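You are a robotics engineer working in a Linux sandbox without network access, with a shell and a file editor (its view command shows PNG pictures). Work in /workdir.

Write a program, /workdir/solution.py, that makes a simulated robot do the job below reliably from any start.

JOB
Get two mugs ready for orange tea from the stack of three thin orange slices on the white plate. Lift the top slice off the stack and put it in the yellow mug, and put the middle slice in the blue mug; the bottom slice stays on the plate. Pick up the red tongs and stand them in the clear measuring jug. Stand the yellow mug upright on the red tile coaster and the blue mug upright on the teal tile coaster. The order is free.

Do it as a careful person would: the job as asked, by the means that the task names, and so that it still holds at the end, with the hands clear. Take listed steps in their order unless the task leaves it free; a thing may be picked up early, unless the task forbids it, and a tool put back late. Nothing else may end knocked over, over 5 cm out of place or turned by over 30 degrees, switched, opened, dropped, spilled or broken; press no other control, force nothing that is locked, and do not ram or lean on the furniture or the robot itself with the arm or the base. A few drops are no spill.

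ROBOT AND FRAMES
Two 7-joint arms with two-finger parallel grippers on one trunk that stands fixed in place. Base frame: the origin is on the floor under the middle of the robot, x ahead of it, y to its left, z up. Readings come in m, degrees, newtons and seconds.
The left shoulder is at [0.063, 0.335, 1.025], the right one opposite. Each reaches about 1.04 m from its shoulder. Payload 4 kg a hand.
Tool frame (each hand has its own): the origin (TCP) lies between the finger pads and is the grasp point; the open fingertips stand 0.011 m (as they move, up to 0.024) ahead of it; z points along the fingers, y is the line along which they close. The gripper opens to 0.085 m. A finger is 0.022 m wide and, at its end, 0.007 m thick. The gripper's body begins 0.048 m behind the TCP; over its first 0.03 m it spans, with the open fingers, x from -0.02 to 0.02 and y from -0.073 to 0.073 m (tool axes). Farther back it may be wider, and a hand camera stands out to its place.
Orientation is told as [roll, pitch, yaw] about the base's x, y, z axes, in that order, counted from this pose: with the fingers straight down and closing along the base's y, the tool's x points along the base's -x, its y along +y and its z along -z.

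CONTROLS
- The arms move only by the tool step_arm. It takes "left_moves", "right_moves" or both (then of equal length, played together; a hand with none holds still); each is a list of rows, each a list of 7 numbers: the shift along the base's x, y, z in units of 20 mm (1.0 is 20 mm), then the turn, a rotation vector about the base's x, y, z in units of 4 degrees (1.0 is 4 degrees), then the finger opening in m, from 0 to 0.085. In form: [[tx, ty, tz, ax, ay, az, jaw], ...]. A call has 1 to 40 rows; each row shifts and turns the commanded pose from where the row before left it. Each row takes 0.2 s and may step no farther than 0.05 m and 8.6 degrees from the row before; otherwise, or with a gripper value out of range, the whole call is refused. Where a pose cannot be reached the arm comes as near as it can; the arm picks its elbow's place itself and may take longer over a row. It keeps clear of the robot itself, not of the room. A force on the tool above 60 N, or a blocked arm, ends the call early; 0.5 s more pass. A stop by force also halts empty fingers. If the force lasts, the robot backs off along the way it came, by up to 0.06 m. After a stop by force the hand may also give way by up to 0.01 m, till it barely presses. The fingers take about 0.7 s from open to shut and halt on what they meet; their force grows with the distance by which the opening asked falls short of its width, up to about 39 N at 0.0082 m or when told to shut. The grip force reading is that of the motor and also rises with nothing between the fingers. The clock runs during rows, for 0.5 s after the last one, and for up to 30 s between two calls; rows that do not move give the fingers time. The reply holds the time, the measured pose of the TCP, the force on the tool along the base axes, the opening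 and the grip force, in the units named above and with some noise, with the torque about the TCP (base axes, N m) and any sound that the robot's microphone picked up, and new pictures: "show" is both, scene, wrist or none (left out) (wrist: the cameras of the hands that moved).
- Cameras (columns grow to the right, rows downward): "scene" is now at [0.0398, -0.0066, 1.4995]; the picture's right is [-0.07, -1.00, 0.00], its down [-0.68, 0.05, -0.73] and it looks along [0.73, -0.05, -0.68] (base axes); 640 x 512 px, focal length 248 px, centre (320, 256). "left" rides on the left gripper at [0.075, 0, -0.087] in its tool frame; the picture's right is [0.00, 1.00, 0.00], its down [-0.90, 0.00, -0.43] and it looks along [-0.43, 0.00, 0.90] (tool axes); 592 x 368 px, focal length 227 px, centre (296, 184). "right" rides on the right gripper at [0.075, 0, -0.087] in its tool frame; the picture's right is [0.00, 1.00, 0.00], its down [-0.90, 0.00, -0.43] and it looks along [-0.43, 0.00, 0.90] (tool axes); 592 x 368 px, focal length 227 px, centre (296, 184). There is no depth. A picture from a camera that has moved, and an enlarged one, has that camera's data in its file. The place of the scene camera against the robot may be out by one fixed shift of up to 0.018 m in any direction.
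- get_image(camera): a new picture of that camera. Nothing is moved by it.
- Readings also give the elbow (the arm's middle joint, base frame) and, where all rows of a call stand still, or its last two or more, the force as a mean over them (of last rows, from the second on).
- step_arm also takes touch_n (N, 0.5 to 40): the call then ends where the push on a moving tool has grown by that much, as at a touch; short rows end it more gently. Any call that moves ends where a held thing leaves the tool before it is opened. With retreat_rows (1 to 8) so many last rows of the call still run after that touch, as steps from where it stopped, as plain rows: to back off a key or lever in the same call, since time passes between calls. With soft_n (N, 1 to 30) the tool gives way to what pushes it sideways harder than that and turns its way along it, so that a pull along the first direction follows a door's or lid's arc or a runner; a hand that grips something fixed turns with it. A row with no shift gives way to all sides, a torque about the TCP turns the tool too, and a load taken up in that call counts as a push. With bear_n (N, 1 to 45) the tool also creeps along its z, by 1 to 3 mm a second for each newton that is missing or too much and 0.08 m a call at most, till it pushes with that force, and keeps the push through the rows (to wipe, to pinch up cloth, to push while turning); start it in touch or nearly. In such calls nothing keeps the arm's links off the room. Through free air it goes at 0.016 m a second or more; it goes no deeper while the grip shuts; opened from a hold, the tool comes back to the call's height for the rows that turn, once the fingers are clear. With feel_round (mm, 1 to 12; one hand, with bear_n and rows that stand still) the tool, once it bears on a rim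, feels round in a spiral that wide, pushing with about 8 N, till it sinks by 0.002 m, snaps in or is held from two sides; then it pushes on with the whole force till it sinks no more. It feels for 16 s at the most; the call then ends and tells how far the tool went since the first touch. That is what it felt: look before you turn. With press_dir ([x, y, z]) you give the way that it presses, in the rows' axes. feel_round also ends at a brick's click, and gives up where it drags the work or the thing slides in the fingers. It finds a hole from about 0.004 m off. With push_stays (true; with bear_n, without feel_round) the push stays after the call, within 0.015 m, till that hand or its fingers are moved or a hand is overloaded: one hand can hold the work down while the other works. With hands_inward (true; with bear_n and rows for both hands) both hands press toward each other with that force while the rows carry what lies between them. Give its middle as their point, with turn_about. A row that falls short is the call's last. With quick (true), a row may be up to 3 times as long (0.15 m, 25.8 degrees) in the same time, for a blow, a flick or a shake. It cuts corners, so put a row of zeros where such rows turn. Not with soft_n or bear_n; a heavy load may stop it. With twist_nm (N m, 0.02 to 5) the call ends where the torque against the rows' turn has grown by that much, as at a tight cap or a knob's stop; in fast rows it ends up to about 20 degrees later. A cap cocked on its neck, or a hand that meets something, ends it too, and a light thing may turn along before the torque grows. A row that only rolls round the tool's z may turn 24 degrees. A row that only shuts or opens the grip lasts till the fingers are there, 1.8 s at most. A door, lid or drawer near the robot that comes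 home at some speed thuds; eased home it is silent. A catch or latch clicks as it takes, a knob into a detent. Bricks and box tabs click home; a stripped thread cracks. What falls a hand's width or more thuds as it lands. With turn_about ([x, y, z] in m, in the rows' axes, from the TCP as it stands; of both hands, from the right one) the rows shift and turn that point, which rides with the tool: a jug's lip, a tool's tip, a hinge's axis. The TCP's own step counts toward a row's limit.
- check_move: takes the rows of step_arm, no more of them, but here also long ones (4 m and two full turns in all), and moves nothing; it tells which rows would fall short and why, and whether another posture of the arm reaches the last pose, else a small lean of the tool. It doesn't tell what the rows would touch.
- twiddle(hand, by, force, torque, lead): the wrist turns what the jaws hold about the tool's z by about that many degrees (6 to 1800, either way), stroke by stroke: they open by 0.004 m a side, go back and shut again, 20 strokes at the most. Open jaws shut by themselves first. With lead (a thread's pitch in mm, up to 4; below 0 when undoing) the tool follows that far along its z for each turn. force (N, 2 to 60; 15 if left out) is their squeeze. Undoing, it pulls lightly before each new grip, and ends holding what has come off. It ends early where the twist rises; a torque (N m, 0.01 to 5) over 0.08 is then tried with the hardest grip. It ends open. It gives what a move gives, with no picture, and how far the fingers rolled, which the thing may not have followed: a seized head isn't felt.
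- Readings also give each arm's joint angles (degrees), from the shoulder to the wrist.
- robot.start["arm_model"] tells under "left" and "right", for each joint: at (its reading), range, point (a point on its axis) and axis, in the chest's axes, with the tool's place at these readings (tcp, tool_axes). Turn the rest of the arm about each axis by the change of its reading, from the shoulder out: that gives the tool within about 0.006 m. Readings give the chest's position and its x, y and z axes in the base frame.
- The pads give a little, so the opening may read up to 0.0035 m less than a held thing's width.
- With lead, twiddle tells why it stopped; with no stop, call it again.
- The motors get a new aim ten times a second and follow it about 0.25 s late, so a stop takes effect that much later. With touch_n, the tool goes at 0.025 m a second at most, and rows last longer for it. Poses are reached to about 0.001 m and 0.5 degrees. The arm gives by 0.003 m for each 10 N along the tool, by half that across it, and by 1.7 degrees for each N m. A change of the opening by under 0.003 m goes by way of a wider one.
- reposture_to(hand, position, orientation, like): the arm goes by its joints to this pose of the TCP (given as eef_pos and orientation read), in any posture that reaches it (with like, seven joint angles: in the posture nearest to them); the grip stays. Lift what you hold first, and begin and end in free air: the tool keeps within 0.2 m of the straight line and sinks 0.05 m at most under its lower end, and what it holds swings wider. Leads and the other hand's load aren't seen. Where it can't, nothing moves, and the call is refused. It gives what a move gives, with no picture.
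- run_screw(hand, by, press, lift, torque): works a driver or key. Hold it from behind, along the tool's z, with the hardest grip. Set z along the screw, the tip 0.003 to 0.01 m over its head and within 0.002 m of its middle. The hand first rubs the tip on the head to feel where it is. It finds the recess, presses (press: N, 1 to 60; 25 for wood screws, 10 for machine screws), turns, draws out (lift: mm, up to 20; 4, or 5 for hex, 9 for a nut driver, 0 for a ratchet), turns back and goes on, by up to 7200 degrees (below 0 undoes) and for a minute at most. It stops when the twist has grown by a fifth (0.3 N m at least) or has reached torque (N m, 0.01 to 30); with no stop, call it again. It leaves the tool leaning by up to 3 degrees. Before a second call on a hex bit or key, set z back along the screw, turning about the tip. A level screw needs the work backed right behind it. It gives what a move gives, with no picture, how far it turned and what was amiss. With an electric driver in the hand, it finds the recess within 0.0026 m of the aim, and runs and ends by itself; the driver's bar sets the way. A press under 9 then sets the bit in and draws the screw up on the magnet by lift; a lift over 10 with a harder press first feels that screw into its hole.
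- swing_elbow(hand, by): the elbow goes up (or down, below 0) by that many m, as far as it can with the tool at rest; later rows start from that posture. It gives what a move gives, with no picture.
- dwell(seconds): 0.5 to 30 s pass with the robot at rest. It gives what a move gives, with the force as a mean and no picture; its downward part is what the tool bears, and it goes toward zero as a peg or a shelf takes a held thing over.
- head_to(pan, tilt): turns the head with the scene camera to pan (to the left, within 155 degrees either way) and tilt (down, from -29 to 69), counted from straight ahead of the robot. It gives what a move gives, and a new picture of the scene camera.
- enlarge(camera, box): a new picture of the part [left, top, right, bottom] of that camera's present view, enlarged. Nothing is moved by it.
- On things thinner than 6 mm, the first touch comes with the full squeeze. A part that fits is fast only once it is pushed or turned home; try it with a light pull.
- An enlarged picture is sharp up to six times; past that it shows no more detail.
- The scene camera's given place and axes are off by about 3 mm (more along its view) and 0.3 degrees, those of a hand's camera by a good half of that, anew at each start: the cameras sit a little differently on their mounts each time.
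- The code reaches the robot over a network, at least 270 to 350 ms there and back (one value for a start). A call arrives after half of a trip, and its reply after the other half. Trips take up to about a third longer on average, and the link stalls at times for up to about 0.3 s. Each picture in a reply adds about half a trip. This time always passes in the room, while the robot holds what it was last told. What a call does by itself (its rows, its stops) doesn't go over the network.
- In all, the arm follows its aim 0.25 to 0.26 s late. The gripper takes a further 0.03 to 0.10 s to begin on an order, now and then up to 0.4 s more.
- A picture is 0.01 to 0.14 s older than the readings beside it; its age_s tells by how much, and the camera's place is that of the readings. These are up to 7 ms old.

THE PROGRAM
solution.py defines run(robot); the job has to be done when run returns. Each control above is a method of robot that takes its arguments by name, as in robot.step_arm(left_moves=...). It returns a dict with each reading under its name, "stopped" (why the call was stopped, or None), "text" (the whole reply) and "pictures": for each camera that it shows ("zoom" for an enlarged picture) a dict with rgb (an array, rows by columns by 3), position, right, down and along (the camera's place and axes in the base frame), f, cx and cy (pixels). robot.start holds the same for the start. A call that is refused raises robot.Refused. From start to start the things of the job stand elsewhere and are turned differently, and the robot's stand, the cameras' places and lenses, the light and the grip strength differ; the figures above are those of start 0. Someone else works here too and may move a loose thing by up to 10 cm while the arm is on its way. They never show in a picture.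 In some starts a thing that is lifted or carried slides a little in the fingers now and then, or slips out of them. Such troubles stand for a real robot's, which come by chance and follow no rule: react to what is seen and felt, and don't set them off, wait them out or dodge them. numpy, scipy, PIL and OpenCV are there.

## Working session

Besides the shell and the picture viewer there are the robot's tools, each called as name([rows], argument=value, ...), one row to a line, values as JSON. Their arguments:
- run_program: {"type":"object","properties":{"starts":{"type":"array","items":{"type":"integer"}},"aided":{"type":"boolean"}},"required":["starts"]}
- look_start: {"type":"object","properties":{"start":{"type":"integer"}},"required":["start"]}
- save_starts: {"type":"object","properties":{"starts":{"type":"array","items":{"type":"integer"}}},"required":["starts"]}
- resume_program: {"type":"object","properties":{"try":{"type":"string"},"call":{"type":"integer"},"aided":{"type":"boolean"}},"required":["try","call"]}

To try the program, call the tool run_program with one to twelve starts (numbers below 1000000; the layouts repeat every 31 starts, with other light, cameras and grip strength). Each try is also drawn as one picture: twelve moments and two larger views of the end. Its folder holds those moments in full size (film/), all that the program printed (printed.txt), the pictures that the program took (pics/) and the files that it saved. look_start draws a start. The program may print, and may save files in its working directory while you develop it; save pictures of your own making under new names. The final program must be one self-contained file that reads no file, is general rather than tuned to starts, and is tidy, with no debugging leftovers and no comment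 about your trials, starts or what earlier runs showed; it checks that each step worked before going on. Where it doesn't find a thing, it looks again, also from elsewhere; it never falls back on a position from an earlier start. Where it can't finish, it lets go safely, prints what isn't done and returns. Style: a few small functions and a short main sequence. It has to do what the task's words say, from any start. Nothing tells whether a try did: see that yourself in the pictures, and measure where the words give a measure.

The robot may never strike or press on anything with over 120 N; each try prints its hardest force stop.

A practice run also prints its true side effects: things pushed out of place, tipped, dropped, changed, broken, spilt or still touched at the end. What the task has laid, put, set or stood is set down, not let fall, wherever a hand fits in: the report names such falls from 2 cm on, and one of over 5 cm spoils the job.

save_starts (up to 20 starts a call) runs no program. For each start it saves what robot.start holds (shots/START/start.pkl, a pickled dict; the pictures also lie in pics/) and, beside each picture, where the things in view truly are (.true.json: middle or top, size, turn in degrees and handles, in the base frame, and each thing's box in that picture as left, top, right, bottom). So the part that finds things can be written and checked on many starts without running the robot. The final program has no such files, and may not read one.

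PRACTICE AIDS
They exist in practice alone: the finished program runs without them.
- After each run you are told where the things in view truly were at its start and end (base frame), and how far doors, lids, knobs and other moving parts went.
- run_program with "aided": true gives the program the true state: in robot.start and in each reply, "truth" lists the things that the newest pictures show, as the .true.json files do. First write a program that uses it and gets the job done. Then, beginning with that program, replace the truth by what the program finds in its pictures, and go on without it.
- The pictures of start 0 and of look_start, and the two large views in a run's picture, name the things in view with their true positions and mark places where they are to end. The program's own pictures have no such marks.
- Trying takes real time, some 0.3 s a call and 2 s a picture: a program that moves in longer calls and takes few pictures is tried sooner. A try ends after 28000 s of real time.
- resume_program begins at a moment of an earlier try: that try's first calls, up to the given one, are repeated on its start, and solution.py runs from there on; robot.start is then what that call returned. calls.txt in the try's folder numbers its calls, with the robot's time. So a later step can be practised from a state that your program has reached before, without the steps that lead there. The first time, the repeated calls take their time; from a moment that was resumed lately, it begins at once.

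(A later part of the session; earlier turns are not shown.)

```bash
cd /workdir && cat src/p3_job.py
```

```text
# ---------------------------------------------------------------- what is known of the counter

MUGS, COASTERS = ("yellow mug", "blue mug"), ("red coaster", "teal coaster")
NAMES = ("tray", *MUGS, *COASTERS, "stack", "stray slice", "plate", "jug", "tongs")
# The match that confirms a thing where it is expected, and the one that tells anew where it is.
ENOUGH = {"tray": (0.3, 0.4), "mug": (0.3, 0.45), "coaster": (0.01, 0.55), "stack": (0.3, 0.5), "slice": (0.25, 0.33),
          "plate": (0.25, 0.42), "jug": (0.18, 0.28), "tongs": (0.5, 0.72), "stood": (0.33, 0.33)}
ON_RIM = 0.4  # the match that tells a slice on a mug's rim from one inside it
# Where the left hand looks from (x, y, z, tilt), and the right one opposite; the second round is for doubtful cases.
ROUNDS = (((0.46, 0.34, 1.25, 8), (0.57, 0.19, 1.26, 19), (0.71, 0.26, 1.26, 38)),
          ((0.48, 0.15, 1.25, 10), (0.62, 0.46, 1.25, 27)))


class Cell:
    """The two arms, the things as they were last seen, and the mugs that have their slice."""

    def __init__(self, robot):
        self.robot, self.arms = robot, [Arm(robot, side) for side in ("left", "right")]
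        self.things, self.filled = {}, set()

    def known(self, *names):
        return {name: self.things[name] for name in names if name in self.things}

    def places(self, *names):
        return [thing.at for thing in self.known(*names).values()]

    def boxes(self, *without, **added):
        things = {**self.things, **added, "counter": Thing(np.append(WORK_MIDDLE, COUNTER))}
        return boxes_of({name: thing for name, thing in things.items() if name not in without})

    def stack_top(self):
        return PLATE_FLOOR + SLICE_THICK * (3 - len(self.filled))

    def find(self, name, views, near=None, within=0.14):
        """The best match for the thing of this name: near a place, or anywhere."""
        colour, _, kind = name.rpartition(" ")
        if kind == "mug":
            mug = find_mug(views, colour, near, within)
            on_tile = any(apart(mug.at, tile) < 0.05 for tile in self.places(*COASTERS))
            return find_mug(views, colour, mug.at, 0.025, TILE_HEIGHT) if on_tile else mug
        if kind == "slice":
            return self.find_stray(views, near, within)
        views = [view.beside_mugs(self.places(*MUGS)) for view in views]
        if kind == "coaster":
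            return find_coaster(views, colour, near, within)
        if kind == "stack":
            return find_slices(views, "warm", PLATE_FLOOR, self.stack_top(), boxes_of(self.known("tray")), near, within)
        if kind == "jug":
            return find_jug(views, boxes_of(self.known("tray", "plate", *MUGS, *COASTERS)), near, within)
        return find_tray(views) if kind == "tray" else {"plate": find_plate, "tongs": find_tongs}[kind](views, near, within)

    def find_on_rim(self, views, mug):
        """The best match for a slice that lies across the rim of the mug at this place."""
        rim = mug[2] - COUNTER + MUG_HEIGHT
        return find_slices(views, "orange", rim, rim + SLICE_THICK, boxes_of({}), mug, MUG_RADIUS + 0.005)

    def find_stray(self, views, near, within):
        """A single slice on a mug's rim, else the best match for one on the counter or the plate."""
        for mug in self.places(*MUGS):
            if (found := self.find_on_rim(views, mug)).match > ON_RIM:
                return found
        stack = [(pose(np.append(at[:2], COUNTER), np.eye(3)), STACK_BODY) for at in self.places("stack")]
        views = [view.beside_mugs(self.places(*MUGS)).without(*stack) for view in views]
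        return find_slices(views, "warm", PLATE_FLOOR, 0.02, boxes_of(self.known("tray")), near, within)

    def follow(self, name, views):
        """The best match round a thing's last place. A good one right there wins; for a coaster, a glimpse does.
        The stack keeps its place while that is filled, so that a stray slice beside it is not taken for it."""
        near, (confirming, telling) = self.things[name].at, ENOUGH[name.split()[-1]]
        if name == "stack" and warm_share(views, face := np.append(near[:2], COUNTER + self.stack_top())) > 0.75:
            return Thing(face, match=1.0)
        close = self.find(name, views, near, 0.012)
        stays = close.match > (confirming if name in COASTERS else telling) and apart(close.at, near) < 0.012
        return close if stays else self.find(name, views, near)

    def notice(self, name, found):
        """Takes in a sighting. Tells whether it shows the thing."""
        confirming, telling = ENOUGH[name.split()[-1]]
        if found.match > telling:
            self.things[name] = found
        return name in self.things and found.match > confirming and apart(found.at, self.things[name].at) < 0.02

    def tour(self, stations):
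        """Takes the hands, as mirror images, to these stations and then to rest. Gives their views."""
        for arm in self.arms:
            arm.unwind(arm.front, FRONT_JOINTS)
        stops, views = [FRONT, *(pose(station[:3], aimed(0, station[3])) for station in stations), REST], []
        for start, goal in zip(stops, stops[1:]):
            poses = np.concatenate([track([start, goal], 0.04), goal[None]])
            reading = self.robot.step_arm(left_moves=rows_through(poses, OPEN).tolist(),
                                          right_moves=rows_through(MIRROR @ poses @ MIRROR, OPEN).tolist(),
                                          show="none" if goal is REST else "wrist")
            if reading["stopped"]:
                raise Trouble(f"the arms were stopped: {reading['stopped']}")
            if goal is not REST:
                views += [arm.view(reading) for arm in self.arms]
        for arm in self.arms:
            arm.aim = arm.rest
        return views

    def survey(self, thorough=False):
        """Finds all things afresh from above, and from further places if asked or if one is missing."""
        views, missing = self.tour(ROUNDS[0]), NAMES
        if not thorough:
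            missing = self.recognise(views)
        if set(missing) - {"stray slice"}:
            missing = self.recognise(views + self.tour(ROUNDS[1]))
        for name in missing:
            self.things.pop(name, None)

    def recognise(self, views):
        """Looks for each thing where it was, then anywhere. Tells which are missing."""
        missing = [name for name in NAMES if not (name in self.things and self.notice(name, self.follow(name, views))
                                                  or self.notice(name, self.find(name, views)))]
        self.things.pop("tongs stood", None)
        if "jug" not in missing and ("tongs" in missing or self.things["tongs"].match < 0.85):
            if self.notice("tongs stood", find_stood_tongs(views, self.things["jug"])):
                self.things.pop("tongs", None)
                return set(missing) - {"tongs"}
        return missing

    def head_view(self, place):
        """An enlarged picture of the head camera round this place."""
        whole = View(self.robot.start["pictures"]["scene"], cast=0.0)
        middle, size = whole.pixels(place + 0.07 * UP), whole.free.shape[::-1]
        box = np.rint(np.clip([middle - (100, 80), middle + (100, 80)], 0, size)).astype(int)
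        return View(self.robot.enlarge(camera="scene", box=box.ravel().tolist())["pictures"]["zoom"], cast=0.0)

    def glance(self, view, wanted, skip=None):
        """Corrects the places of the wanted thing and of those that this view looks down on. Tells whether it shows the first."""
        seen = {}
        for name, known in self.known(*NAMES[1:]).items():
            steep = apart(view.eye, known.at) < 1.7 * (view.eye[2] - COUNTER)
            if name == wanted or name != skip and steep and view.sample(np.ones_like(view.free), known.at[None])[0]:
                found = self.follow(name, [view])
                seen[name] = self.notice(name, found if name == "tongs" else replace(found, turn=known.turn))
        return seen[wanted]


# ---------------------------------------------------------------- the errands

@dataclass
class Grasps:
    """Ways to take a thing: the hand's pose, the thing's frame, the opening beforehand and a cost, for each."""
    poses: np.ndarray
    frames: np.ndarray
    jaws: np.ndarray
    costs: np.ndarray


def fingertip_depth(rotation, jaw):
    """How far the lowest corner of the fingers lies under the TCP."""
    x, y, z = np.moveaxis(rotation[..., 2, :], -1, 0)
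    return abs(x) * 0.011 + abs(y) * (jaw / 2 + 0.007) - z * finger_reach(jaw)


class Errand:
    """Bringing one thing, the load, to another, the goal. A subclass tells how it is taken and how it is put."""
    body: np.ndarray  # the load as balls
    parting: float  # the opening that lets it go
    lift: float  # how far it goes straight up when taken
    entry: float  # how far it comes straight down when put
    sight: float  # how far before the goal the hand stops for a look
    change = 30  # by how many degrees a grasp should differ from one that failed

    def __init__(self, cell, load, goal, words):
        self.cell, self.load, self.goal, self.words = cell, load, goal, words
        self.tries, self.tried = 0, []

    def ready(self):
        return self.load in self.cell.things and self.goal in self.cell.things

    def standoff(self, poses):
        return backed(poses, 0.06)

    def retreat(self, poses):
        return self.standoff(poses)

    def opened(self, poses, jaw):
        return poses

    def put_costs(self, arm, start, held):
        """The hand's poses at the goal for each way of holding the load, and their costs when coming from start."""
        targets, costs = self.targets()
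        boxes = self.boxes_at_goal()
        places = targets @ np.linalg.inv(held)[..., None, :, :]
        costs = costs + cost_of(margins(carried(raised(targets, self.entry), self.body), self.body[:, 3], boxes))
        for poses, share in ((places, 1), (raised(places, self.entry), 0.5), (aloft(self.retreat(places)), 0.5)):
            costs = costs + share * arm.cost(poses, hand_body(self.parting), boxes)
        start = start[..., None, :, :]
        wrist_midway = arm.limits(blend(start, places, 0.5))[0][..., -5:]
        return places, costs + cost_of(wrist_midway) + angle_between(start, places) / 200

    def plan(self, arm, keep=None):
        """The cost, pose, opening and hold of this arm's best grasp. It keeps to the turn of a given pose if it can."""
        grasps, boxes = self.grasps(), self.boxes_at_load()
        hands = np.array([hand_body(jaw) for jaw in grasps.jaws])[:, None]
        standoffs = self.standoff(grasps.poses)
        poses = [self.opened(grasps.poses, grasps.jaws), raised(grasps.poses, self.lift), standoffs, aloft(standoffs)]
        costs = grasps.costs + arm.cost(np.stack(poses, 1), hands, boxes) @ (1, 0.5, 0.3, 0.3)
        costs += sum(ramp(-angle_between(tried, grasps.poses), -self.change, -10) for tried in self.tried)
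        if keep is not None:
            costs += ramp(angle_between(keep, grasps.poses), 0, 10)
        few = np.argsort(costs)[:50]
        held = np.linalg.inv(grasps.poses[few]) @ grasps.frames[few]
        costs = costs[few] + self.put_costs(arm, grasps.poses[few], held)[1].min(1)
        best = np.argmin(costs)
        return costs[best], grasps.poses[few[best]], grasps.jaws[few[best]], held[best]

    def adopt(self, plan):
        cost, self.grasp, self.arm.jaw, self.held = plan
        if cost >= BARRED / 2:
            raise Trouble(f"there is no way to take the {self.load} to the {self.goal}")

    def grasp_stands(self):
        """Takes a look and plans anew. Tells whether the grasp stays about as it was."""
        before, self.view = self.grasp, self.arm.look()
        self.seen = self.cell.glance(self.view, self.load)
        self.adopt(self.plan(self.arm, keep=before))
        return apart(spot(self.grasp), spot(before)) < 0.012 and angle_between(before, self.grasp) < 5

    def approach(self):
        """Brings the better arm high over the load and lets it down before it, with a look from both places."""
        self.arm, plan = min(((arm, self.plan(arm)) for arm in self.cell.arms), key=lambda choice: choice[1][0])
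        self.adopt(plan)
        self.arm.unwind(self.arm.rest, REST_JOINTS)
        for _ in range(4):
            self.arm.travel(aloft(self.standoff(self.grasp)), self.cell.boxes())
            self.arm.raise_elbow()
            if self.grasp_stands():
                if self.arm.feel(self.standoff(self.grasp), 4, 0.005):
                    raise Trouble(f"something is in the way to the {self.load}")
                if self.grasp_stands() and self.seen:
                    return
                self.arm.move(aloft(self.arm.aim))
        raise Trouble(f"the hand camera does not find the {self.load}")

    def check_hold(self):
        if not self.arm.holds():
            raise Trouble(f"the hand has lost the {self.load}")

    def best_place(self):
        places, costs = self.put_costs(self.arm, self.arm.aim, self.held)
        if costs.min() >= BARRED / 2:
            raise Trouble(f"there is no way to the {self.goal}")
        return places[np.argmin(costs)]

    def deliver(self):
        """Carries the load over the goal, with a look at it on the way. Tells the hand's pose for putting it."""
        arm = self.arm
        for _ in range(4):
            place, before = self.best_place(), self.cell.things[self.goal]
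            way = track([arm.aim, *arm.route(raised(place, self.entry), self.cell.boxes(self.load))], 0.022)
            far = np.flatnonzero(apart(spot(way), spot(place)) > self.sight)
            if len(far):
                arm.move(*way[:far[-1] + 1], step=0.023)
            self.check_hold()
            self.cell.glance(arm.look(), self.goal, skip=self.load)
            if apart(self.cell.things[self.goal].at, before.at) < 0.02:
                place = self.best_place()
                arm.travel(raised(place, self.entry), self.cell.boxes(self.load))
                return place
        raise Trouble(f"the {self.goal} does not stay in one place")

    def carry_out(self):
        """Makes one try. Tells whether all of its steps went well."""
        self.tries += 1
        try:
            self.approach()
            self.take()
            self.arm.load = np.c_[carried(self.held, self.body), self.body[:, 3]]
            self.arm.move(raised(self.arm.aim, self.lift), step=0.008)
            self.check_hold()
            self.put(self.deliver())
            return True
        except (Trouble, self.cell.robot.Refused) as trouble:
            print(f"Trouble: {trouble}.")
            self.tried.append(self.grasp)
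            with suppress(Trouble):
                self.give_up()
            return False
        finally:
            self.arm.jaw, self.arm.load = OPEN, self.arm.load[:0]
            with suppress(Trouble):
                self.arm.move(aloft(self.arm.aim))
            with suppress(Trouble):
< truncated lines 287-295 >
...e hand back to where it came from, and frees the hand."""
        arm = self.arm
        if arm.holds():
            with suppress(Trouble):
                arm.travel(raised(self.grasp, self.lift), self.cell.boxes(self.load))
            arm.feel(raised(arm.aim, spot(self.grasp)[2] - spot(arm.aim)[2] - 0.01), 3)
        if len(arm.load) or spot(arm.aim)[2] < COUNTER + MUG_HEIGHT:
            self.let_go()


class SliceErrand(Errand):
    """The slice on top of the stack, or one that has strayed from it, into a mug."""
    body, parting, sight, lift, entry = SLICE_BODY, 0.08, 0.09, 0.025, 0.02
    change = 60
    pinched = False  # whether the fingers have been round a slice
    PINCH_DEPTH, PINCH_JAWS = 0.0062, (0.0565, 0.0565, 0.0558, 0.055)  # the lightest squeeze first: a slice is soft

    def done(self):
        return self.goal in self.cell.filled

    def ready(self):
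        self.load = "stray slice" if "stray slice" in self.cell.things else "stack"
        return super().ready() and self.cell.filled >= set(MUGS[:MUGS.index(self.goal)])

    def standoff(self, poses):
        """Higher up, with the camera where the fingers were."""
        return shifted(poses, 0.075 * UP - (poses[..., :3, :3] @ CAMERA) * (1, 1, 0))

    def pinch(self, face, rotation, jaw=2 * SLICE_RADIUS, depth=PINCH_DEPTH):
        """The hand's pose with its fingertips this far under a slice's face."""
        corner = rotation[..., 2] * finger_reach(jaw) - rotation[..., 0] * 0.008 * (rotation[..., 2, 0, None] > 0.05)
        return pose(face - corner * (1, 1, 0) + (fingertip_depth(rotation, jaw) - depth)[..., None] * UP, rotation)

    def on_mug(self):
        return self.cell.things[self.load].at[2] > COUNTER + MUG_HEIGHT

    def opened(self, poses, jaw):
        """Beside a stray slice, the open fingers go down to the counter."""
        return poses if self.load == "stack" or self.on_mug() else raised(poses, -0.02)

    def grasps(self):
        """A stray slice may lean on the stack or on the plate's rim: the fingers close across that slope."""
        azimuth, tilt = cases(range(-180, 180, 15), (0, 10, 20, 30))
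        face, costs = self.cell.things[self.load].at, tilt / 40
        for support, reach, weight in (("stack", 0.075, 6), ("plate", PLATE_RADIUS + 0.04, 1.5)):
            for place in self.cell.places(support):
                if self.load != "stack" and apart(face, place) < reach:
                    costs = costs + weight * np.sin(np.radians(azimuth - bearing(face - place))) ** 2
        poses = self.pinch(face, aimed(azimuth, tilt))
        return Grasps(poses, pose(face, turned(UP, azimuth)), np.full(len(tilt), self.parting), costs)

    def boxes_at_load(self):
        return self.cell.boxes("stack", "stray slice", "plate", "counter")

    def boxes_at_goal(self):
        return self.cell.boxes(self.load)

    def targets(self):
        azimuth, lean = cases(range(-180, 180, 15), (0, 8, 16, 24))
        height = MUG_HEIGHT + SLICE_THICK + 0.005 + SLICE_RADIUS * np.sin(np.radians(lean))
        return pose(self.cell.things[self.goal].at + height[:, None] * UP, turned(UP, azimuth) @ turned(-LEFT, lean)), lean / 60

    def feel_top(self, foot, rotation):
        """The height of the slice's face over its foot, felt with shut fingers."""
        arm, above = self.arm, self.pinch(foot, rotation, 0.0, -0.045)
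        arm.jaw = 0.0
        arm.move(raised(above, 0.05), above)
        arm.feel(self.pinch(foot, rotation, 0.0, 0.002), 2.5, step=0.002)
        top = spot(arm.measured())[2] - fingertip_depth(rotation, 0.0) - foot[2] + 0.0005
        arm.move(raised(arm.aim, 0.008))
        return top

    def lower_fingers(self, face, rotation, depth):
        """Lets the open fingers down beside the slice. Where they touch down, they rise by what they gain in shutting."""
        arm, lowest = self.arm, self.pinch(face, rotation, depth=depth)
        arm.grip(self.parting)
        if arm.feel(raised(lowest, 0.003), 2.5, step=0.002) or arm.feel(lowest, 2.5, step=0.002):
            if spot(arm.aim)[2] - fingertip_depth(rotation, self.parting) > face[2] - 0.003:
                raise Trouble("a finger came down on the slice")
            arm.move(raised(arm.aim, fingertip_depth(rotation, self.PINCH_JAWS[0]) - fingertip_depth(rotation, self.parting)))

    def foot(self):
        """The place under the slice's middle, on the counter or on a mug's rim."""
        face = self.cell.things[self.load].at
        if self.load == "stack":
            points = disc(face, 0.05)
            face = np.average(points, 0, self.view.sample(self.view.tint("warm"), points))
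        return face - SLICE_THICK * UP if self.on_mug() else np.append(face[:2], COUNTER)

    def take(self):
        arm, rotation, foot = self.arm, self.grasp[:3, :3], self.foot()
        top = self.feel_top(foot, rotation)
        if top < SLICE_THICK / 2 or self.load == "stack" and abs(top - self.cell.stack_top()) > SLICE_THICK / 2:
            raise Trouble(f"the {self.load} is not as high as it should be")
        perched = self.on_mug() or any(apart(foot, stack) < 0.027 for stack in self.cell.places("stack"))
        self.lower_fingers(foot + top * UP, rotation, self.PINCH_DEPTH if perched else top + 0.01)
        self.grasp, self.pinched = arm.aim, True
        for jaw in self.PINCH_JAWS:
            arm.grip(jaw + 0.01)
            arm.grip(jaw)
            if arm.holds(1.2):
                return
        raise Trouble("the slice is not between the fingers")

    def put(self, place):
        arm = self.arm
        arm.move(place, step=0.008)
        if rim_match(arm.look(), self.cell.things[self.goal]) < 0.15:
            arm.move(raised(place, self.entry))
            raise Trouble(f"the {self.goal} is not under the slice")
        self.let_go()
        if not self.look_inside():
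            raise Trouble(f"the slice is not in the {self.goal}")

    def look_inside(self):
        """Tells, from above the mug, whether the slice lies in it, and notes it if so."""
        view, mug = self.arm.look(), self.cell.things[self.goal]
        orange = ruddiness(view, mug) > (0.42 if self.goal == "yellow mug" else 0.25)
        if orange and self.cell.find_on_rim([view], mug.at).match < ON_RIM:
            self.cell.filled.add(self.goal)
            self.cell.things.pop("stray slice", None)
        return self.done()

    def give_up(self):
        """A slice that was lost on the way may have fallen into its mug."""
        lost = self.pinched and not self.arm.holds()
        super().give_up()
        if lost:
            self.arm.travel(self.retreat(self.best_place()), self.cell.boxes())
            self.look_inside()


class MugErrand(Errand):
    """A mug, held by its wall, onto a coaster."""
    body, parting, sight, lift, entry = MUG_BODY, OPEN, 0.14, 0.04, 0.032

    def done(self):
        places = self.cell.places(self.load, self.goal)
        return len(places) == 2 and apart(*places) < 0.015

    def grasps(self):
        azimuth, tilt = cases(range(-180, 180, 12), (25, 35, 45, 54, 62))
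        mug, lean = self.cell.things[self.load], np.radians(tilt)
        under_rim = (0.039 - MUG_RADIUS * np.sin(lean)) / np.cos(lean)
        poses = pose(mug.at + (MUG_HEIGHT - under_rim)[:, None] * UP, aimed(azimuth, tilt))
        frames = np.broadcast_to(pose(mug.at, turned(UP, mug.turn)), poses.shape)
        return Grasps(poses, frames, np.full(len(tilt), OPEN), abs(tilt - 40) / 60)

    def boxes_at_load(self):
        return self.cell.boxes(self.load, handle=self.cell.things[self.load])

    def boxes_at_goal(self):
        return self.cell.boxes(self.load, self.goal)

    def targets(self):
        return pose(self.cell.things[self.goal].at + TILE_HEIGHT * UP, turned(UP, np.arange(0, 360, 12.0))), 0

    def take(self):
        arm = self.arm
        arm.move(self.standoff(self.grasp))
        touched = arm.feel(backed(self.grasp, 0.04), 4, 0.005) or arm.feel(self.grasp, 4, 0.005)
        if touched and np.linalg.norm(spot(arm.aim) - spot(self.grasp)) > 0.008:
            raise Trouble(f"a finger met the {self.load}")
        if abs(arm.grip(0.0) - 2 * MUG_RADIUS) > 0.005:
            raise Trouble(f"the {self.load} is not between the fingers")

    def check_hold(self):
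        """A mug that has slid down in the fingers would knock against the coaster."""
        super().check_hold()
        if mug_sag(self.arm.look(), self.load.split()[0], spot(self.arm.measured() @ self.held)) > 0.014:
            raise Trouble(f"the {self.load} has slid down in the fingers")

    def put(self, place):
        if not self.arm.feel(raised(place, -0.015), 4):
            raise Trouble(f"the {self.load} finds nothing to rest on")
        frame = self.arm.aim @ self.held
        self.cell.things[self.load] = Thing(spot(frame), bearing(frame[:3, 0]))
        self.let_go()


class TongsErrand(Errand):
    """The tongs, pinched shut near one end, on their other end into the jug."""
    body, parting, sight, lift, entry = TONGS_BODY, OPEN, 0.12, 0.04, 0.178

    def done(self):
        return "tongs stood" in self.cell.things

    def standoff(self, poses):
        return raised(backed(poses, 0.07), 0.02)

    def retreat(self, poses):
        return backed(poses, 0.13)

    def opened(self, poses, jaw):
        """Grasp poses raised by as much as the open fingers reach lower than the shut ones."""
        return raised(poses, (fingertip_depth(poses[..., :3, :3], jaw) - fingertip_depth(poses[..., :3, :3], 0.014)).clip(0))

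    def grasps(self):
        """Tongs that lie far off are taken askew; the shutting fingers turn them into line."""
        tongs = self.cell.things[self.load]
        along, pitch, side, flip, skew = cases((-0.065, -0.04, 0.025, 0.055), range(-5, 56, 10), (-1, -0.5, 0, 0.5, 1),
                                               (0, 180), range(-40, 41, 20))
        tips_down, gap = along < 0, 2 * tongs_half_gap(along)
        width = (gap + 0.04 * abs(np.sin(np.radians(skew)))) / np.cos(np.radians(skew))
        azimuth, roll = tongs.turn + skew + 180 * ~tips_down, side * np.degrees(np.arcsin(0.013 / (gap + 0.01)))
        rotation = turned(heading(azimuth), roll) @ aimed(azimuth, pitch) @ turned(UP, flip)
        height = fingertip_depth(rotation, 0.014) + 0.004
        pinched = tongs.at + TONGS_AXIS * UP + along[:, None] * heading(tongs.turn)
        lower_end = pinched + abs(np.where(tips_down, TONGS_TIP, TONGS_HINGE) - along)[:, None] * heading(azimuth)
        poses = pose(pinched + rotation[..., 2] * ((height - TONGS_AXIS) / rotation[..., 2, 2])[:, None], rotation)
        frames = pose(lower_end, turned(heading(azimuth), roll) @ turned(UP, azimuth))
        others = boxes_of(self.cell.known("tray", "plate", "jug", *MUGS, *COASTERS))
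        swing = abs(skew) / 5 + cost_of(margins(carried(frames, self.body), self.body[:, 3], others)) + BARRED * (width > 0.072)
        costs = (roll / 12) ** 2 + (along / 0.07) ** 2 + abs(pitch - 25) / 60 + 1.0 * ~tips_down + swing * (skew != 0)
        return Grasps(poses, frames, (width + 0.033).clip(max=OPEN), costs)

    def boxes_at_load(self):
        return self.cell.boxes(self.load, spine=self.cell.things[self.load])

    def boxes_at_goal(self):
        return self.cell.boxes(self.load)

    def targets(self):
        """Leaning back toward the hand, their foot beyond the jug's middle: so they go in even if they sag in the fingers."""
        azimuth, jug = np.arange(0, 360, 15.0), self.cell.things[self.goal]
        feet = jug.at + JUG_FLOOR * UP + 0.018 * heading(azimuth)
        toward_spout = ramp(heading(azimuth) @ heading(jug.turn), 0.6, 0.9)
        return pose(feet, turned(UP, azimuth) @ turned(LEFT, 73)), toward_spout

    def take(self):
        arm, tongs, start = self.arm, self.cell.things[self.load], self.opened(self.grasp, self.arm.jaw)
        arm.move(raised(start, 0.035))
        offset, match = fit_tongs(arm.look(), pose(tongs.at + TONGS_AXIS * UP, turned(UP, tongs.turn)), 1)
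        if offset > 0.025 or match < 0.1:
            raise Trouble("the tongs are not under the fingers")
        if arm.feel(start, 4, 0.005) and spot(arm.aim)[2] > spot(start)[2] + 0.008:
            raise Trouble("a finger came down on the tongs")
        jaws = np.linspace(arm.jaw, 0.014, 6)[1:]
        arm.send(shifted(self.opened(np.stack([self.grasp] * 5), jaws), spot(arm.aim) - spot(start)), jaws)
        if not 0.007 < arm.grip(0.0) < 0.022:
            raise Trouble("the tongs are not between the fingers")

    def check_hold(self):
        """Tongs that stand out farther than planned would knock against the jug."""
        super().check_hold()
        tips_down = (self.grasp @ self.held)[:3, 0] @ heading(self.cell.things[self.load].turn) > 0
        middle = pose(-TONGS_TIP * AHEAD, np.eye(3)) if tips_down else pose(TONGS_HINGE * AHEAD, turned(UP, 180))
        if fit_tongs(self.arm.look(), self.arm.measured() @ self.held @ middle, 0)[0] > 0.018:
            raise Trouble("the tongs do not sit in the hand as planned")

    def put(self, place):
        """The hand hides the jug from its own camera here, so the head has the last look at it."""
        arm, jug = self.arm, self.cell.things[self.goal]
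        sighted = self.cell.find(self.goal, [self.cell.head_view(jug.at)], jug.at)
        if sighted.match > ENOUGH["jug"][0] and apart(sighted.at, jug.at) > 0.04:
            raise Trouble("the jug is not under the tongs")
        touched = arm.feel(raised(place, -0.027), 3, 0.005)
        if not touched or spot(arm.aim)[2] > spot(place)[2] + 0.018:
            arm.move(raised(place, self.entry))
            raise Trouble("the tongs do not come down on the jug's floor")
        arm.send(np.stack([arm.aim] * 8), np.linspace(0.018, 0.06, 8))
        self.cell.things["tongs stood"] = jug
        del self.cell.things[self.load]
        self.let_go()


def next_errand(errands):
    """The first errand that can be done; one that keeps failing is put off, and in the end left."""
    left = [errand for errand in errands if not errand.done() and errand.ready() and errand.tries < 8]
    return min(left, key=lambda errand: errand.tries // 3, default=None)


def run(robot):
    cell = Cell(robot)
    slices = [SliceErrand(cell, "stack", mug, f"a slice in the {mug}") for mug in MUGS]
    mugs = [MugErrand(cell, mug, coaster, f"the {mug} on the {coaster}") for mug, coaster in zip(MUGS, COASTERS)]
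    tongs = TongsErrand(cell, "tongs", "jug", "the tongs in the jug")
    try:
        cell.survey()
        mugs.sort(key=lambda errand: -sum(place[0] for place in cell.places(errand.goal)))
        while errand := next_errand([*slices, *mugs, tongs]):
            cell.survey(thorough=not errand.carry_out())
    except (Trouble, robot.Refused) as trouble:
        print(f"Giving up: {trouble}.")
    print("Not done:", ", ".join(errand.words for errand in (*slices, *mugs, tongs) if not errand.done()) or "nothing")
```

```bash
cd /workdir && cat src/p1_vision.py
```

```text
# ---------------------------------------------------------------- pictures

class View:
    """A picture with its colour maps. `free` is 1 where nothing known hides the counter and what is on it."""

    def __init__(self, picture, shift=0.0, cast=None):
        self.eye, self.focal = np.array(picture["position"]) + shift, picture["f"]
        self.centre = np.array([picture["cx"], picture["cy"]]) - 0.5
        lens = np.c_[np.eye(3, 2) * self.focal, np.append(self.centre, 1)]
        self.matrix = lens @ np.array([picture[axis] for axis in ("right", "down", "along")])
        self.log = np.log(cv2.GaussianBlur(picture["rgb"].astype(np.float32), (0, 0), 0.6) + 8)
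        self.light = self.log.mean(2)
        self.free = np.ones_like(self.light)
        chroma = self.log[..., :2] - self.log[..., 1:]
        self.cast = self.counter_value(chroma) if cast is None else cast
        a, b = np.moveaxis(chroma - self.cast, 2, 0)
        warm, orange = ramp(b - a, 0.05, 0.2) * ramp(b, 0.1, 0.25), ramp(a - 0.1 * b, 0.065, 0.135)
        self.colour = {"red": ramp(a - 0.4 * b, 0.17, 0.38), "teal": ramp(b - a, 0.12, 0.3) * ramp(-a, 0.2, 0.35),
                       "blue": ramp(-a - b, 0.4, 0.65) * ramp(a - b, -0.2, -0.1),
                       "yellow": warm * (1 - orange), "orange": warm * orange, "warm": warm, "ruddy": a + b}

    def counter_value(self, image):
        """The image's usual value on the bare counter; colours are taken against the counter's hue."""
        patch = (0, WORK_MIDDLE, WORK_HALF - (0.1, 0.3), 0.01)
        brown = self.overhead(self.log[..., 0] - self.log[..., 2], *patch) > 0.15
        return np.median(self.overhead(image, *patch)[brown], 0)

    def pixels(self, points):
        ray = (points - self.eye) @ self.matrix.T
        return ray[..., :2] / np.maximum(ray[..., 2:], 1e-3)

    def sample(self, image, points):
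        """The image's values where these points of the room appear, 0 outside of it."""
        u, v = np.moveaxis(self.pixels(points), -1, 0)
        return map_coordinates(image, [v, u], order=1)

    def overhead(self, image, height, middle, half, step, border=cv2.BORDER_CONSTANT):
        """The image laid onto a level plane: rows run along x, columns along y."""
        corner = np.append(middle[:2] - half, COUNTER + height)
        warp = self.matrix @ np.column_stack([(0, step, 0), (step, 0, 0), corner - self.eye])
        rows, columns = np.rint(2 * np.broadcast_to(half, 2) / step).astype(int) + 1
        return cv2.warpPerspective(image, warp, (columns, rows), borderMode=border,
                                   flags=cv2.INTER_LINEAR | cv2.WARP_INVERSE_MAP)

    def masked(self, outlines):
        view = copy(self)
        view.free = self.free.copy()
        for outline in outlines:
            cv2.fillPoly(view.free, [np.rint(outline).astype(np.int32)], 0.0)
        return view

    def past_fingers(self, jaw):
        """This view of a hand camera with its own fingers left out."""
        finger = np.array([(-0.4, 1.2), (-0.4, 0.56), (-0.02, 0.56), (-0.02, 0.06), (0.13, 0.06), (0.33, 0.3),
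                           (0.62, 0.38), (1.7, 1.2)]) + (4 * jaw, 0)
        return self.masked(finger * (side, 1) * self.focal + self.centre for side in (1, -1))

    def without(self, *bodies):
        """This view with what these bodies hide left out. A body is a pose and its balls."""
        spokes = 1.4 * np.vstack([np.eye(3), -np.eye(3)])
        clouds = [carried(frame, balls)[:, None] + balls[:, 3, None, None] * spokes for frame, balls in bodies if len(balls)]
        return self.masked(cv2.convexHull(np.float32(self.pixels(cloud.reshape(-1, 3)).clip(-2000, 2000))) for cloud in clouds)

    def beside_mugs(self, feet):
        return self.without(*[(pose(foot, np.eye(3)), MUG_WALL) for foot in feet])

    def sharpened(self):
        """This view with only its thin lines and edges left, and not its patches of light."""
        view = copy(self)
        view.log = self.log - cv2.GaussianBlur(self.log, (0, 0), 1.2)
        return view

    def tint(self, colour):
        return self.colour[colour] * self.free

    def along_edges(self, lines):
        """How well each straight row of points runs along an edge of the picture, from -1 (across) to 1."""
        cosine, sine = edge_angles(self.log, 1, self.free, 0.04)
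        du, dv = np.moveaxis(self.pixels(lines[..., -1:, :]) - self.pixels(lines[..., :1, :]), -1, 0)
        twice = 2 * np.arctan2(du, dv)
        return -(self.sample(cosine, lines) * np.cos(twice) + self.sample(sine, lines) * np.sin(twice)).mean(-1)


def edge_angles(image, gain, free, faint):
    """Cosine and sine of twice the angle across the image's edges, from down to right; small where they are faint."""
    down, right = (cv2.Sobel(image, -1, *order, scale=gain / 8) for order in ((0, 1), (1, 0)))
    dd, rr, dr = (cv2.transform(square, np.ones((1, 3))) for square in (down * down, right * right, down * right))
    scale = free / (dd + rr + faint ** 2)
    return (dd - rr) * scale, 2 * dr * scale


@dataclass
class Search:
    """A grid of places on the counter; its methods rate all of them at once."""
    middle: np.ndarray
    half: np.ndarray
    step: float
    reach: float = 0.075  # how far round a place its rating looks

    def __post_init__(self):
        self.pad = int(self.reach / self.step)

    def flat(self, view, image, height, border=cv2.BORDER_CONSTANT):
        return view.overhead(image, height, self.middle, self.half + self.pad * self.step, self.step, border)

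    def cells(self, reach):
        n = int(reach / self.step) + 1
        return np.mgrid[-n:n + 1, -n:n + 1] * self.step

    def within(self, distance, limit):
        return ramp(limit - distance, -self.step, self.step)

    def band(self, inner, outer):
        """A ring-shaped weight that sums to 1."""
        radius = np.hypot(*self.cells(outer))
        weight = self.within(radius, outer) - self.within(radius, inner)
        return weight / weight.sum()

    def correlate(self, image, kernel):
        full = cv2.filter2D(np.float32(image), cv2.CV_32F, kernel, borderType=cv2.BORDER_CONSTANT)
        return full[self.pad:-self.pad, self.pad:-self.pad]

    def share(self, view, colour, height, inner, outer):
        """How much of a ring at this height has the colour."""
        return self.correlate(self.flat(view, view.tint(colour), height), self.band(inner, outer))

    def verdict(self, views, colour, height):
        """A map of this height: 1 where the views show the colour, -1 where they show another, 0 where it is hidden."""
        seen = sum(self.flat(view, view.free, height) for view in views)
        return (2 * sum(self.flat(view, view.tint(colour), height) for view in views) - seen) / seen.clip(1)

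    def circle(self, view, height, inner, outer, faint):
        """How much of a ring at this height lies on edges that run along it."""
        pixel = np.linalg.norm(view.eye - np.append(self.middle[:2], COUNTER + height)) / view.focal
        flat = self.flat(view, cv2.GaussianBlur(view.log, (0, 0), 0.4 * self.step / pixel), height, cv2.BORDER_REPLICATE)
        cosine, sine = edge_angles(flat, max(pixel / self.step, 1), self.flat(view, view.free, height), faint)
        weight, (x, y) = self.band(inner, outer), self.cells(outer)
        twice = 2 * np.arctan2(y, x)
        return (self.correlate(cosine, weight * np.cos(twice)) + self.correlate(sine, weight * np.sin(twice))).clip(0)

    def off(self, boxes, distance):
        """True at the places that are at least this far from all the boxes."""
        x, y = (m + np.arange(np.rint(2 * h / self.step) + 1) * self.step - h
                for m, h in zip(self.middle, np.broadcast_to(self.half, 2)))
        return (gaps(np.stack(np.broadcast_arrays(x[:, None], y, COUNTER), -1), boxes) >= distance).all(-1)

    def best(self, rating, turn=0.0):
        cell = np.unravel_index(np.argmax(rating), rating.shape)
        place = self.middle[:2] - self.half + np.array(cell) * self.step
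        return Thing(np.append(place, COUNTER), turn, float(rating[cell]))

    def best_turned(self, image, kernel, turns):
        """The best place and turn for a kernel that is given as a function of the turn."""
        return max((self.best(self.correlate(image, kernel(turn)), turn) for turn in turns), key=lambda t: t.match)

    def turned(self, reach, turn):
        """The cells of a kernel in the axes of a turned thing."""
        (x, y), (c, s, _) = self.cells(reach), heading(turn)
        return c * x + s * y, c * y - s * x


def search_area(near, within, step):
    return Search(WORK_MIDDLE, WORK_HALF, step) if near is None else Search(near, within, step)


def locate(rate, near, within):
    """The best place for a rating, anywhere or near a point: first coarsely, then finely."""
    coarse = search_area(near, within, 0.0025 if near is None else 0.002)
    fine = Search(coarse.best(rate(coarse)).at, 0.004, 0.0005)
    return fine.best(rate(fine))


def camera_shift(views, tools):
    """How far a hand camera sits from its given place (tool axes), told by the lit sides of the open pads."""
    y0, y1, z0, z1 = 0.0435, 0.0495, -0.0259, 0.0086
    edges = [(y, z, dy, 0) for y, dy in ((y0, 1), (y1, -1)) for z in np.linspace(z0, z1, 12)[1:-1]]
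    edges += [(y, z, 0, dz) for z, dz in ((z0, 1), (z1, -1)) for y in np.linspace(y0, y1, 7)[1:-1]]
    points = np.array([(0.011, side * y, z) for y, z, _, _ in edges for side in (1, -1)])
    inward = np.array([(0, side * dy, dz) for _, _, dy, dz in edges for side in (1, -1)]) * 0.0008
    shift = np.zeros(3)
    for step, count in ((0.001, 7), (0.00025, 5)):
        shifts = shift + step * np.array(list(product(range(-count, count + 1), repeat=3)))
        contrast = 0
        for view, tool in zip(views, tools):
            inside, outside = (view.sample(view.light, (points + s - shifts[:, None]) @ tool[:3, :3].T + tool[:3, 3])
                               for s in (inward, -inward))
            contrast += np.tanh(2 * (inside - outside)).mean(1)
        shift = shifts[np.argmax(contrast)]
    return shift


# ---------------------------------------------------------------- finding the things

def find_mug(views, colour, near, within, foot=0.0):
    """An upright mug: a round rim above a wall of its colour. Its turn is the handle's direction."""
    def rate(search):
        def in_view(view):
            rim = search.circle(view, foot + MUG_HEIGHT, 0.0362, 0.0402, 0.12)
            wall = np.max([search.share(view, colour, foot + h, 0.036, 0.040) for h in (0.05, 0.089)], 0)
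            inside = search.share(view, colour, foot + MUG_HEIGHT, 0.026, 0.033)
            return rim * ramp(wall - 0.7 * inside, 0.02, 0.25)
        return np.max([in_view(view) for view in views], 0)

    mug = locate(rate, near, within)
    mug.at = mug.at + foot * UP
    turns = np.arange(-180, 180, 4.0)
    handle = np.array([(0.050, 0.078), (0.060, 0.078), (0.069, 0.073), (0.073, 0.064),
                       (0.073, 0.052), (0.070, 0.040), (0.062, 0.032), (0.052, 0.028)])
    points = mug.at + heading(turns)[:, None] * handle[:, :1] + handle[:, 1:] * UP
    votes = sum(view.sample((view.colour[colour] - 0.12) * view.beside_mugs([mug.at]).free, points).sum(1) for view in views)
    mug.turn = turns[np.argmax(votes + np.roll(votes, 1) + np.roll(votes, -1))]
    return mug


def mug_sag(view, colour, foot):
    """From close by: how far a mug hangs under this place, told by the size of its coloured rim."""
    aside = np.linspace(-0.012, 0.012, 25)
    x, y, sag = cases(aside, aside, np.linspace(0, 0.04, 11))
    middles, spokes = foot + np.c_[x, y, MUG_HEIGHT - sag], heading(np.arange(0, 360, 6.0))
    rim, inside = (view.sample(view.colour[colour], middles[:, None] + radius * spokes) for radius in (0.037, 0.0325))
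    return sag[np.argmax((rim - inside).mean(1))]


def find_coaster(views, colour, near, within):
    """A square of this colour round a white ring. Its match is that of the part that is not hidden."""
    def fit(search, turns):
        def tile(turn):
            x, y = search.turned(1.42 * TILE_HALF, turn)
            weight = search.within(np.maximum(abs(x), abs(y)), TILE_HALF) - search.within(np.hypot(x, y), 0.027)
            return weight / weight.sum()

        verdict = search.verdict(views, colour, TILE_HEIGHT)
        best = search.best_turned(verdict, tile, turns)
        return replace(best, match=best.match / max(search.correlate(verdict != 0, tile(best.turn)).max(), 0.25))

    rough = fit(search_area(near, within, 0.003), np.arange(0, 90, 7.5))
    return fit(Search(rough.at, 0.006, 0.001), rough.turn + np.arange(-6, 7, 2))


def find_jug(views, taken, near, within):
    """The clear jug: its faint rim above the ring of its base. Its turn is the handle's direction."""
    def rate(search):
        both = sum(search.circle(view, JUG_HEIGHT, JUG_RADIUS - 0.002, JUG_RADIUS + 0.002, 0.015)
                   * search.circle(view, 0.004, 0.039, 0.049, 0.015) for view in sharp)
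        return np.sqrt(both) * search.off(taken, 0.035)

    sharp = [view.sharpened() for view in views]
    jug = locate(rate, near, within)
    handle = [((0.064, 0.010, 0.126), (0.086, 0.010, 0.126), 2), ((0.091, 0.008, 0.115), (0.089, 0.008, 0.03), 1)]
    spout = [((-0.052, 0.028, 0.145), (-0.069, 0.007, 0.145), 1), ((-0.058, 0.004, 0.145), (-0.055, 0.02, 0.145), -0.5)]
    turns = np.arange(-180, 180, 3.0)
    frames = pose(jug.at, turned(UP, turns))
    lines = np.array([carried(frames, np.linspace(start, end, 12) * (1, side, 1))
                      for start, end, _ in handle + spout for side in (1, -1)])
    votes = np.repeat([weight for *_, weight in handle + spout], 2) @ sum(view.along_edges(lines) for view in views)
    jug.turn = turns[np.argmax(votes + np.roll(votes, 1) + np.roll(votes, -1))]
    return jug


def find_tongs(views, near, within):
    """The tongs lying open: two thin red arms that meet. Their turn points from the hinge to the tips."""
    along = np.r_[-0.112:BARE_FROM:0.004, BARE_FROM + 0.004:BARE_TO - 0.002:0.008, BARE_TO + 0.001:0.13:0.004]
    red = np.where((along < BARE_FROM) | (along > BARE_TO), 1.0, -0.5)
    marks = [(s, side * (tongs_half_gap(s) + out), weight * share) for s, weight in zip(along, red)
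             for side in (1, -1) for out, share in ((0, 1), (0.017, -0.8 * (weight > 0)))]
    marks += [(s, 0, 2.0) for s in (-0.14, -0.133, -0.126)] + [(s, 0, -1.5) for s in np.arange(0.03, 0.13, 0.008)]
    marks = np.array(marks)
    weights, height = marks[:, 2] / marks[:, 2].clip(0).sum(), TONGS_AXIS
    search = search_area(near, within, 0.004)
    soft = [cv2.GaussianBlur(view.tint("red"), (0, 0), 1.0) for view in views]

    def outline(turn):
        return marks[:, :1] * heading(turn) + marks[:, 1:2] * heading(turn + 90)

    def kernel(turn):
        cells = np.zeros((81, 81), np.float32)
        np.add.at(cells, tuple((40 + np.rint(outline(turn)[:, :2] / search.step).astype(int)).T), weights)
        return cells

    def misfit(change):
        points = rough.at + (change[0], change[1], height) + outline(rough.turn + 500 * change[2])
        return -np.max([view.sample(image, points) for view, image in zip(views, soft)], 0) @ weights

    redness = np.max([search.flat(view, image, height) for view, image in zip(views, soft)], 0)
    rough = search.best_turned(cv2.GaussianBlur(redness, (0, 0), 0.7), kernel, np.arange(-180, 180, 3.0))
    fit = minimize(misfit, np.zeros(3), method="Nelder-Mead",
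                   options={"initial_simplex": 0.003 * np.eye(4, 3), "xatol": 1e-4, "fatol": 1e-3})
    return Thing(rough.at + (fit.x[0], fit.x[1], 0), rough.turn + 500 * fit.x[2], -fit.fun)


def fit_tongs(view, frame, spread):
    """From close by: how far the tongs lie off this frame along their length, and how well their red parts match
    there. Their spread is 1 when they are open, 0 when they are shut."""
    slides = np.arange(-0.08, 0.081, 0.002)
    along = np.r_[TONGS_HINGE:-0.122:0.002, -0.11:BARE_FROM:0.002, BARE_TO:TONGS_TIP:0.002]
    half_gap = 0.004 + spread * (tongs_half_gap(along) - 0.004)
    across = np.multiply.outer((1, -1), half_gap[:, None] + np.linspace(-0.005, 0.005, 7))
    points = carried(frame, np.stack(np.broadcast_arrays(np.add.outer(slides, along)[:, None, :, None], across, 0), -1))
    past_palm = np.ones_like(view.free)
    past_palm[int(view.centre[1] + 0.62 * view.focal):] = 0
    pixels, onward = (view.pixels(points[..., 3, :] + step * frame[:3, 0]) for step in (0, 0.002))
    weights = view.sample(past_palm, points[..., 3, :]) * np.linalg.norm(onward - pixels, axis=-1).clip(max=4)
    scores = ((2 * view.sample(view.colour["red"], points).max(-1) - 1) * weights).sum((1, 2))
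    best = np.argmax(scores - 160 * abs(slides))
    return abs(slides[best]), scores[best] / max(weights[best].sum(), 1)


def find_slices(views, colour, bottom, top, taken, near, within):
    """The outline of a slice or stack between these heights. Its place is the middle of its face."""
    def rate(search):
        verdict = search.verdict(views, colour, (bottom + top) / 2)
        around = search.correlate(verdict.clip(0), search.band(SLICE_RADIUS, SLICE_RADIUS + 0.01))
        return (search.correlate(verdict, search.band(-1, SLICE_RADIUS)) - around) * search.off(taken, 0.06)

    found = locate(rate, near, within)
    return replace(found, at=found.at + top * UP)


def find_plate(views, near, within):
    search = replace(search_area(near, within, 0.003), reach=PLATE_RADIUS + 0.01)
    return search.best(np.max([search.circle(view, PLATE_HEIGHT, PLATE_RADIUS - 0.003, PLATE_RADIUS + 0.001, 0.2)
                               for view in views], 0))


def find_tray(views):
    """The tray of bottles, by its dark right wall on the lighter counter. Its place is the middle of that wall."""
    search = Search(WORK_MIDDLE + (0, 0.3), np.array([0.1, 0.4]), 0.004, TRAY_LENGTH / 2 + 0.04)
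    dark = [ramp(view.counter_value(view.light) - view.light, 0.45, 0.9) for view in views]
    darkness = sum(search.flat(view, (2 * image - 1) * view.free, 0) for view, image in zip(views, dark)).clip(-1, 1)
    x, y = search.cells(TRAY_LENGTH / 2 + 0.03)
    wall = (abs(x) < TRAY_LENGTH / 2) & (y >= 0) & (y < 0.04)
    beside = (y > -0.03) & (y < 0.04) & ~wall
    return search.best(search.correlate(darkness, (wall / wall.sum() - beside / beside.sum()) / 2))


def find_stood_tongs(views, jug):
    """The tongs standing in the jug on either end: two red arms that rise from its floor and lean on its rim."""
    along = np.r_[-0.13:BARE_FROM:0.008, BARE_TO + 0.006:TONGS_TIP:0.008]
    arms = np.array([(s, side * tongs_half_gap(s), 0) for s in along for side in (1, -1)])
    soft = [cv2.GaussianBlur(view.tint("red"), (0, 0), 1.5) for view in views]

    def redness(end, x, y, toward, lean, spin):
        frames = pose(jug.at + np.stack([x, y, JUG_FLOOR + 0 * x], -1),
                      turned(heading(toward + 90), lean) @ turned(UP, spin) @ turned(LEFT, 90 * end))
        points = carried(frames, arms - (TONGS_TIP if end > 0 else TONGS_HINGE) * AHEAD)
        seen = sum(view.sample(view.free, points) for view in views)
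        return (sum(view.sample(image, points) for view, image in zip(views, soft)) / np.maximum(seen, 1)).mean(-1)

    feet = np.arange(-0.036, 0.04, 0.012)
    ways = cases(feet, feet, range(0, 360, 10), range(12, 36, 4), range(0, 180, 30))
    ways = ways[:, apart(ways[:2].T + np.tan(np.radians(ways[3, :, None])) * 0.138 * heading(ways[2])[:, :2], 0 * UP) < 0.06]
    return replace(jug, match=max(redness(end, *ways).max() for end in (1, -1)))


def disc(middle, radius):
    """Points that fill a level circle."""
    x, y = cases(*[np.linspace(-radius, radius, 41)] * 2)
    return (middle + np.c_[x, y, 0 * x])[np.hypot(x, y) <= radius]


def warm_share(views, face):
    """How much of a slice's face at this place has its colour, as far as the views show it."""
    points = disc(face, SLICE_RADIUS - 0.003)
    warm, seen = np.sum([(view.sample(view.tint("warm"), points), view.sample(view.free, points)) for view in views], (0, 2))
    return warm / max(seen, len(points) / 2)


def rim_match(view, mug):
    """How plainly the view shows this mug's rim at its place."""
    return Search(mug.at, 0.008, 0.001).circle(view, mug.at[2] - COUNTER + MUG_HEIGHT, 0.0362, 0.0402, 0.12).max()


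def ruddiness(view, mug):
    """How warm the colour on this mug's floor is, seen from above."""
    return np.median(view.sample(view.colour["ruddy"], disc(mug.at + 0.014 * UP, 0.022)))
```

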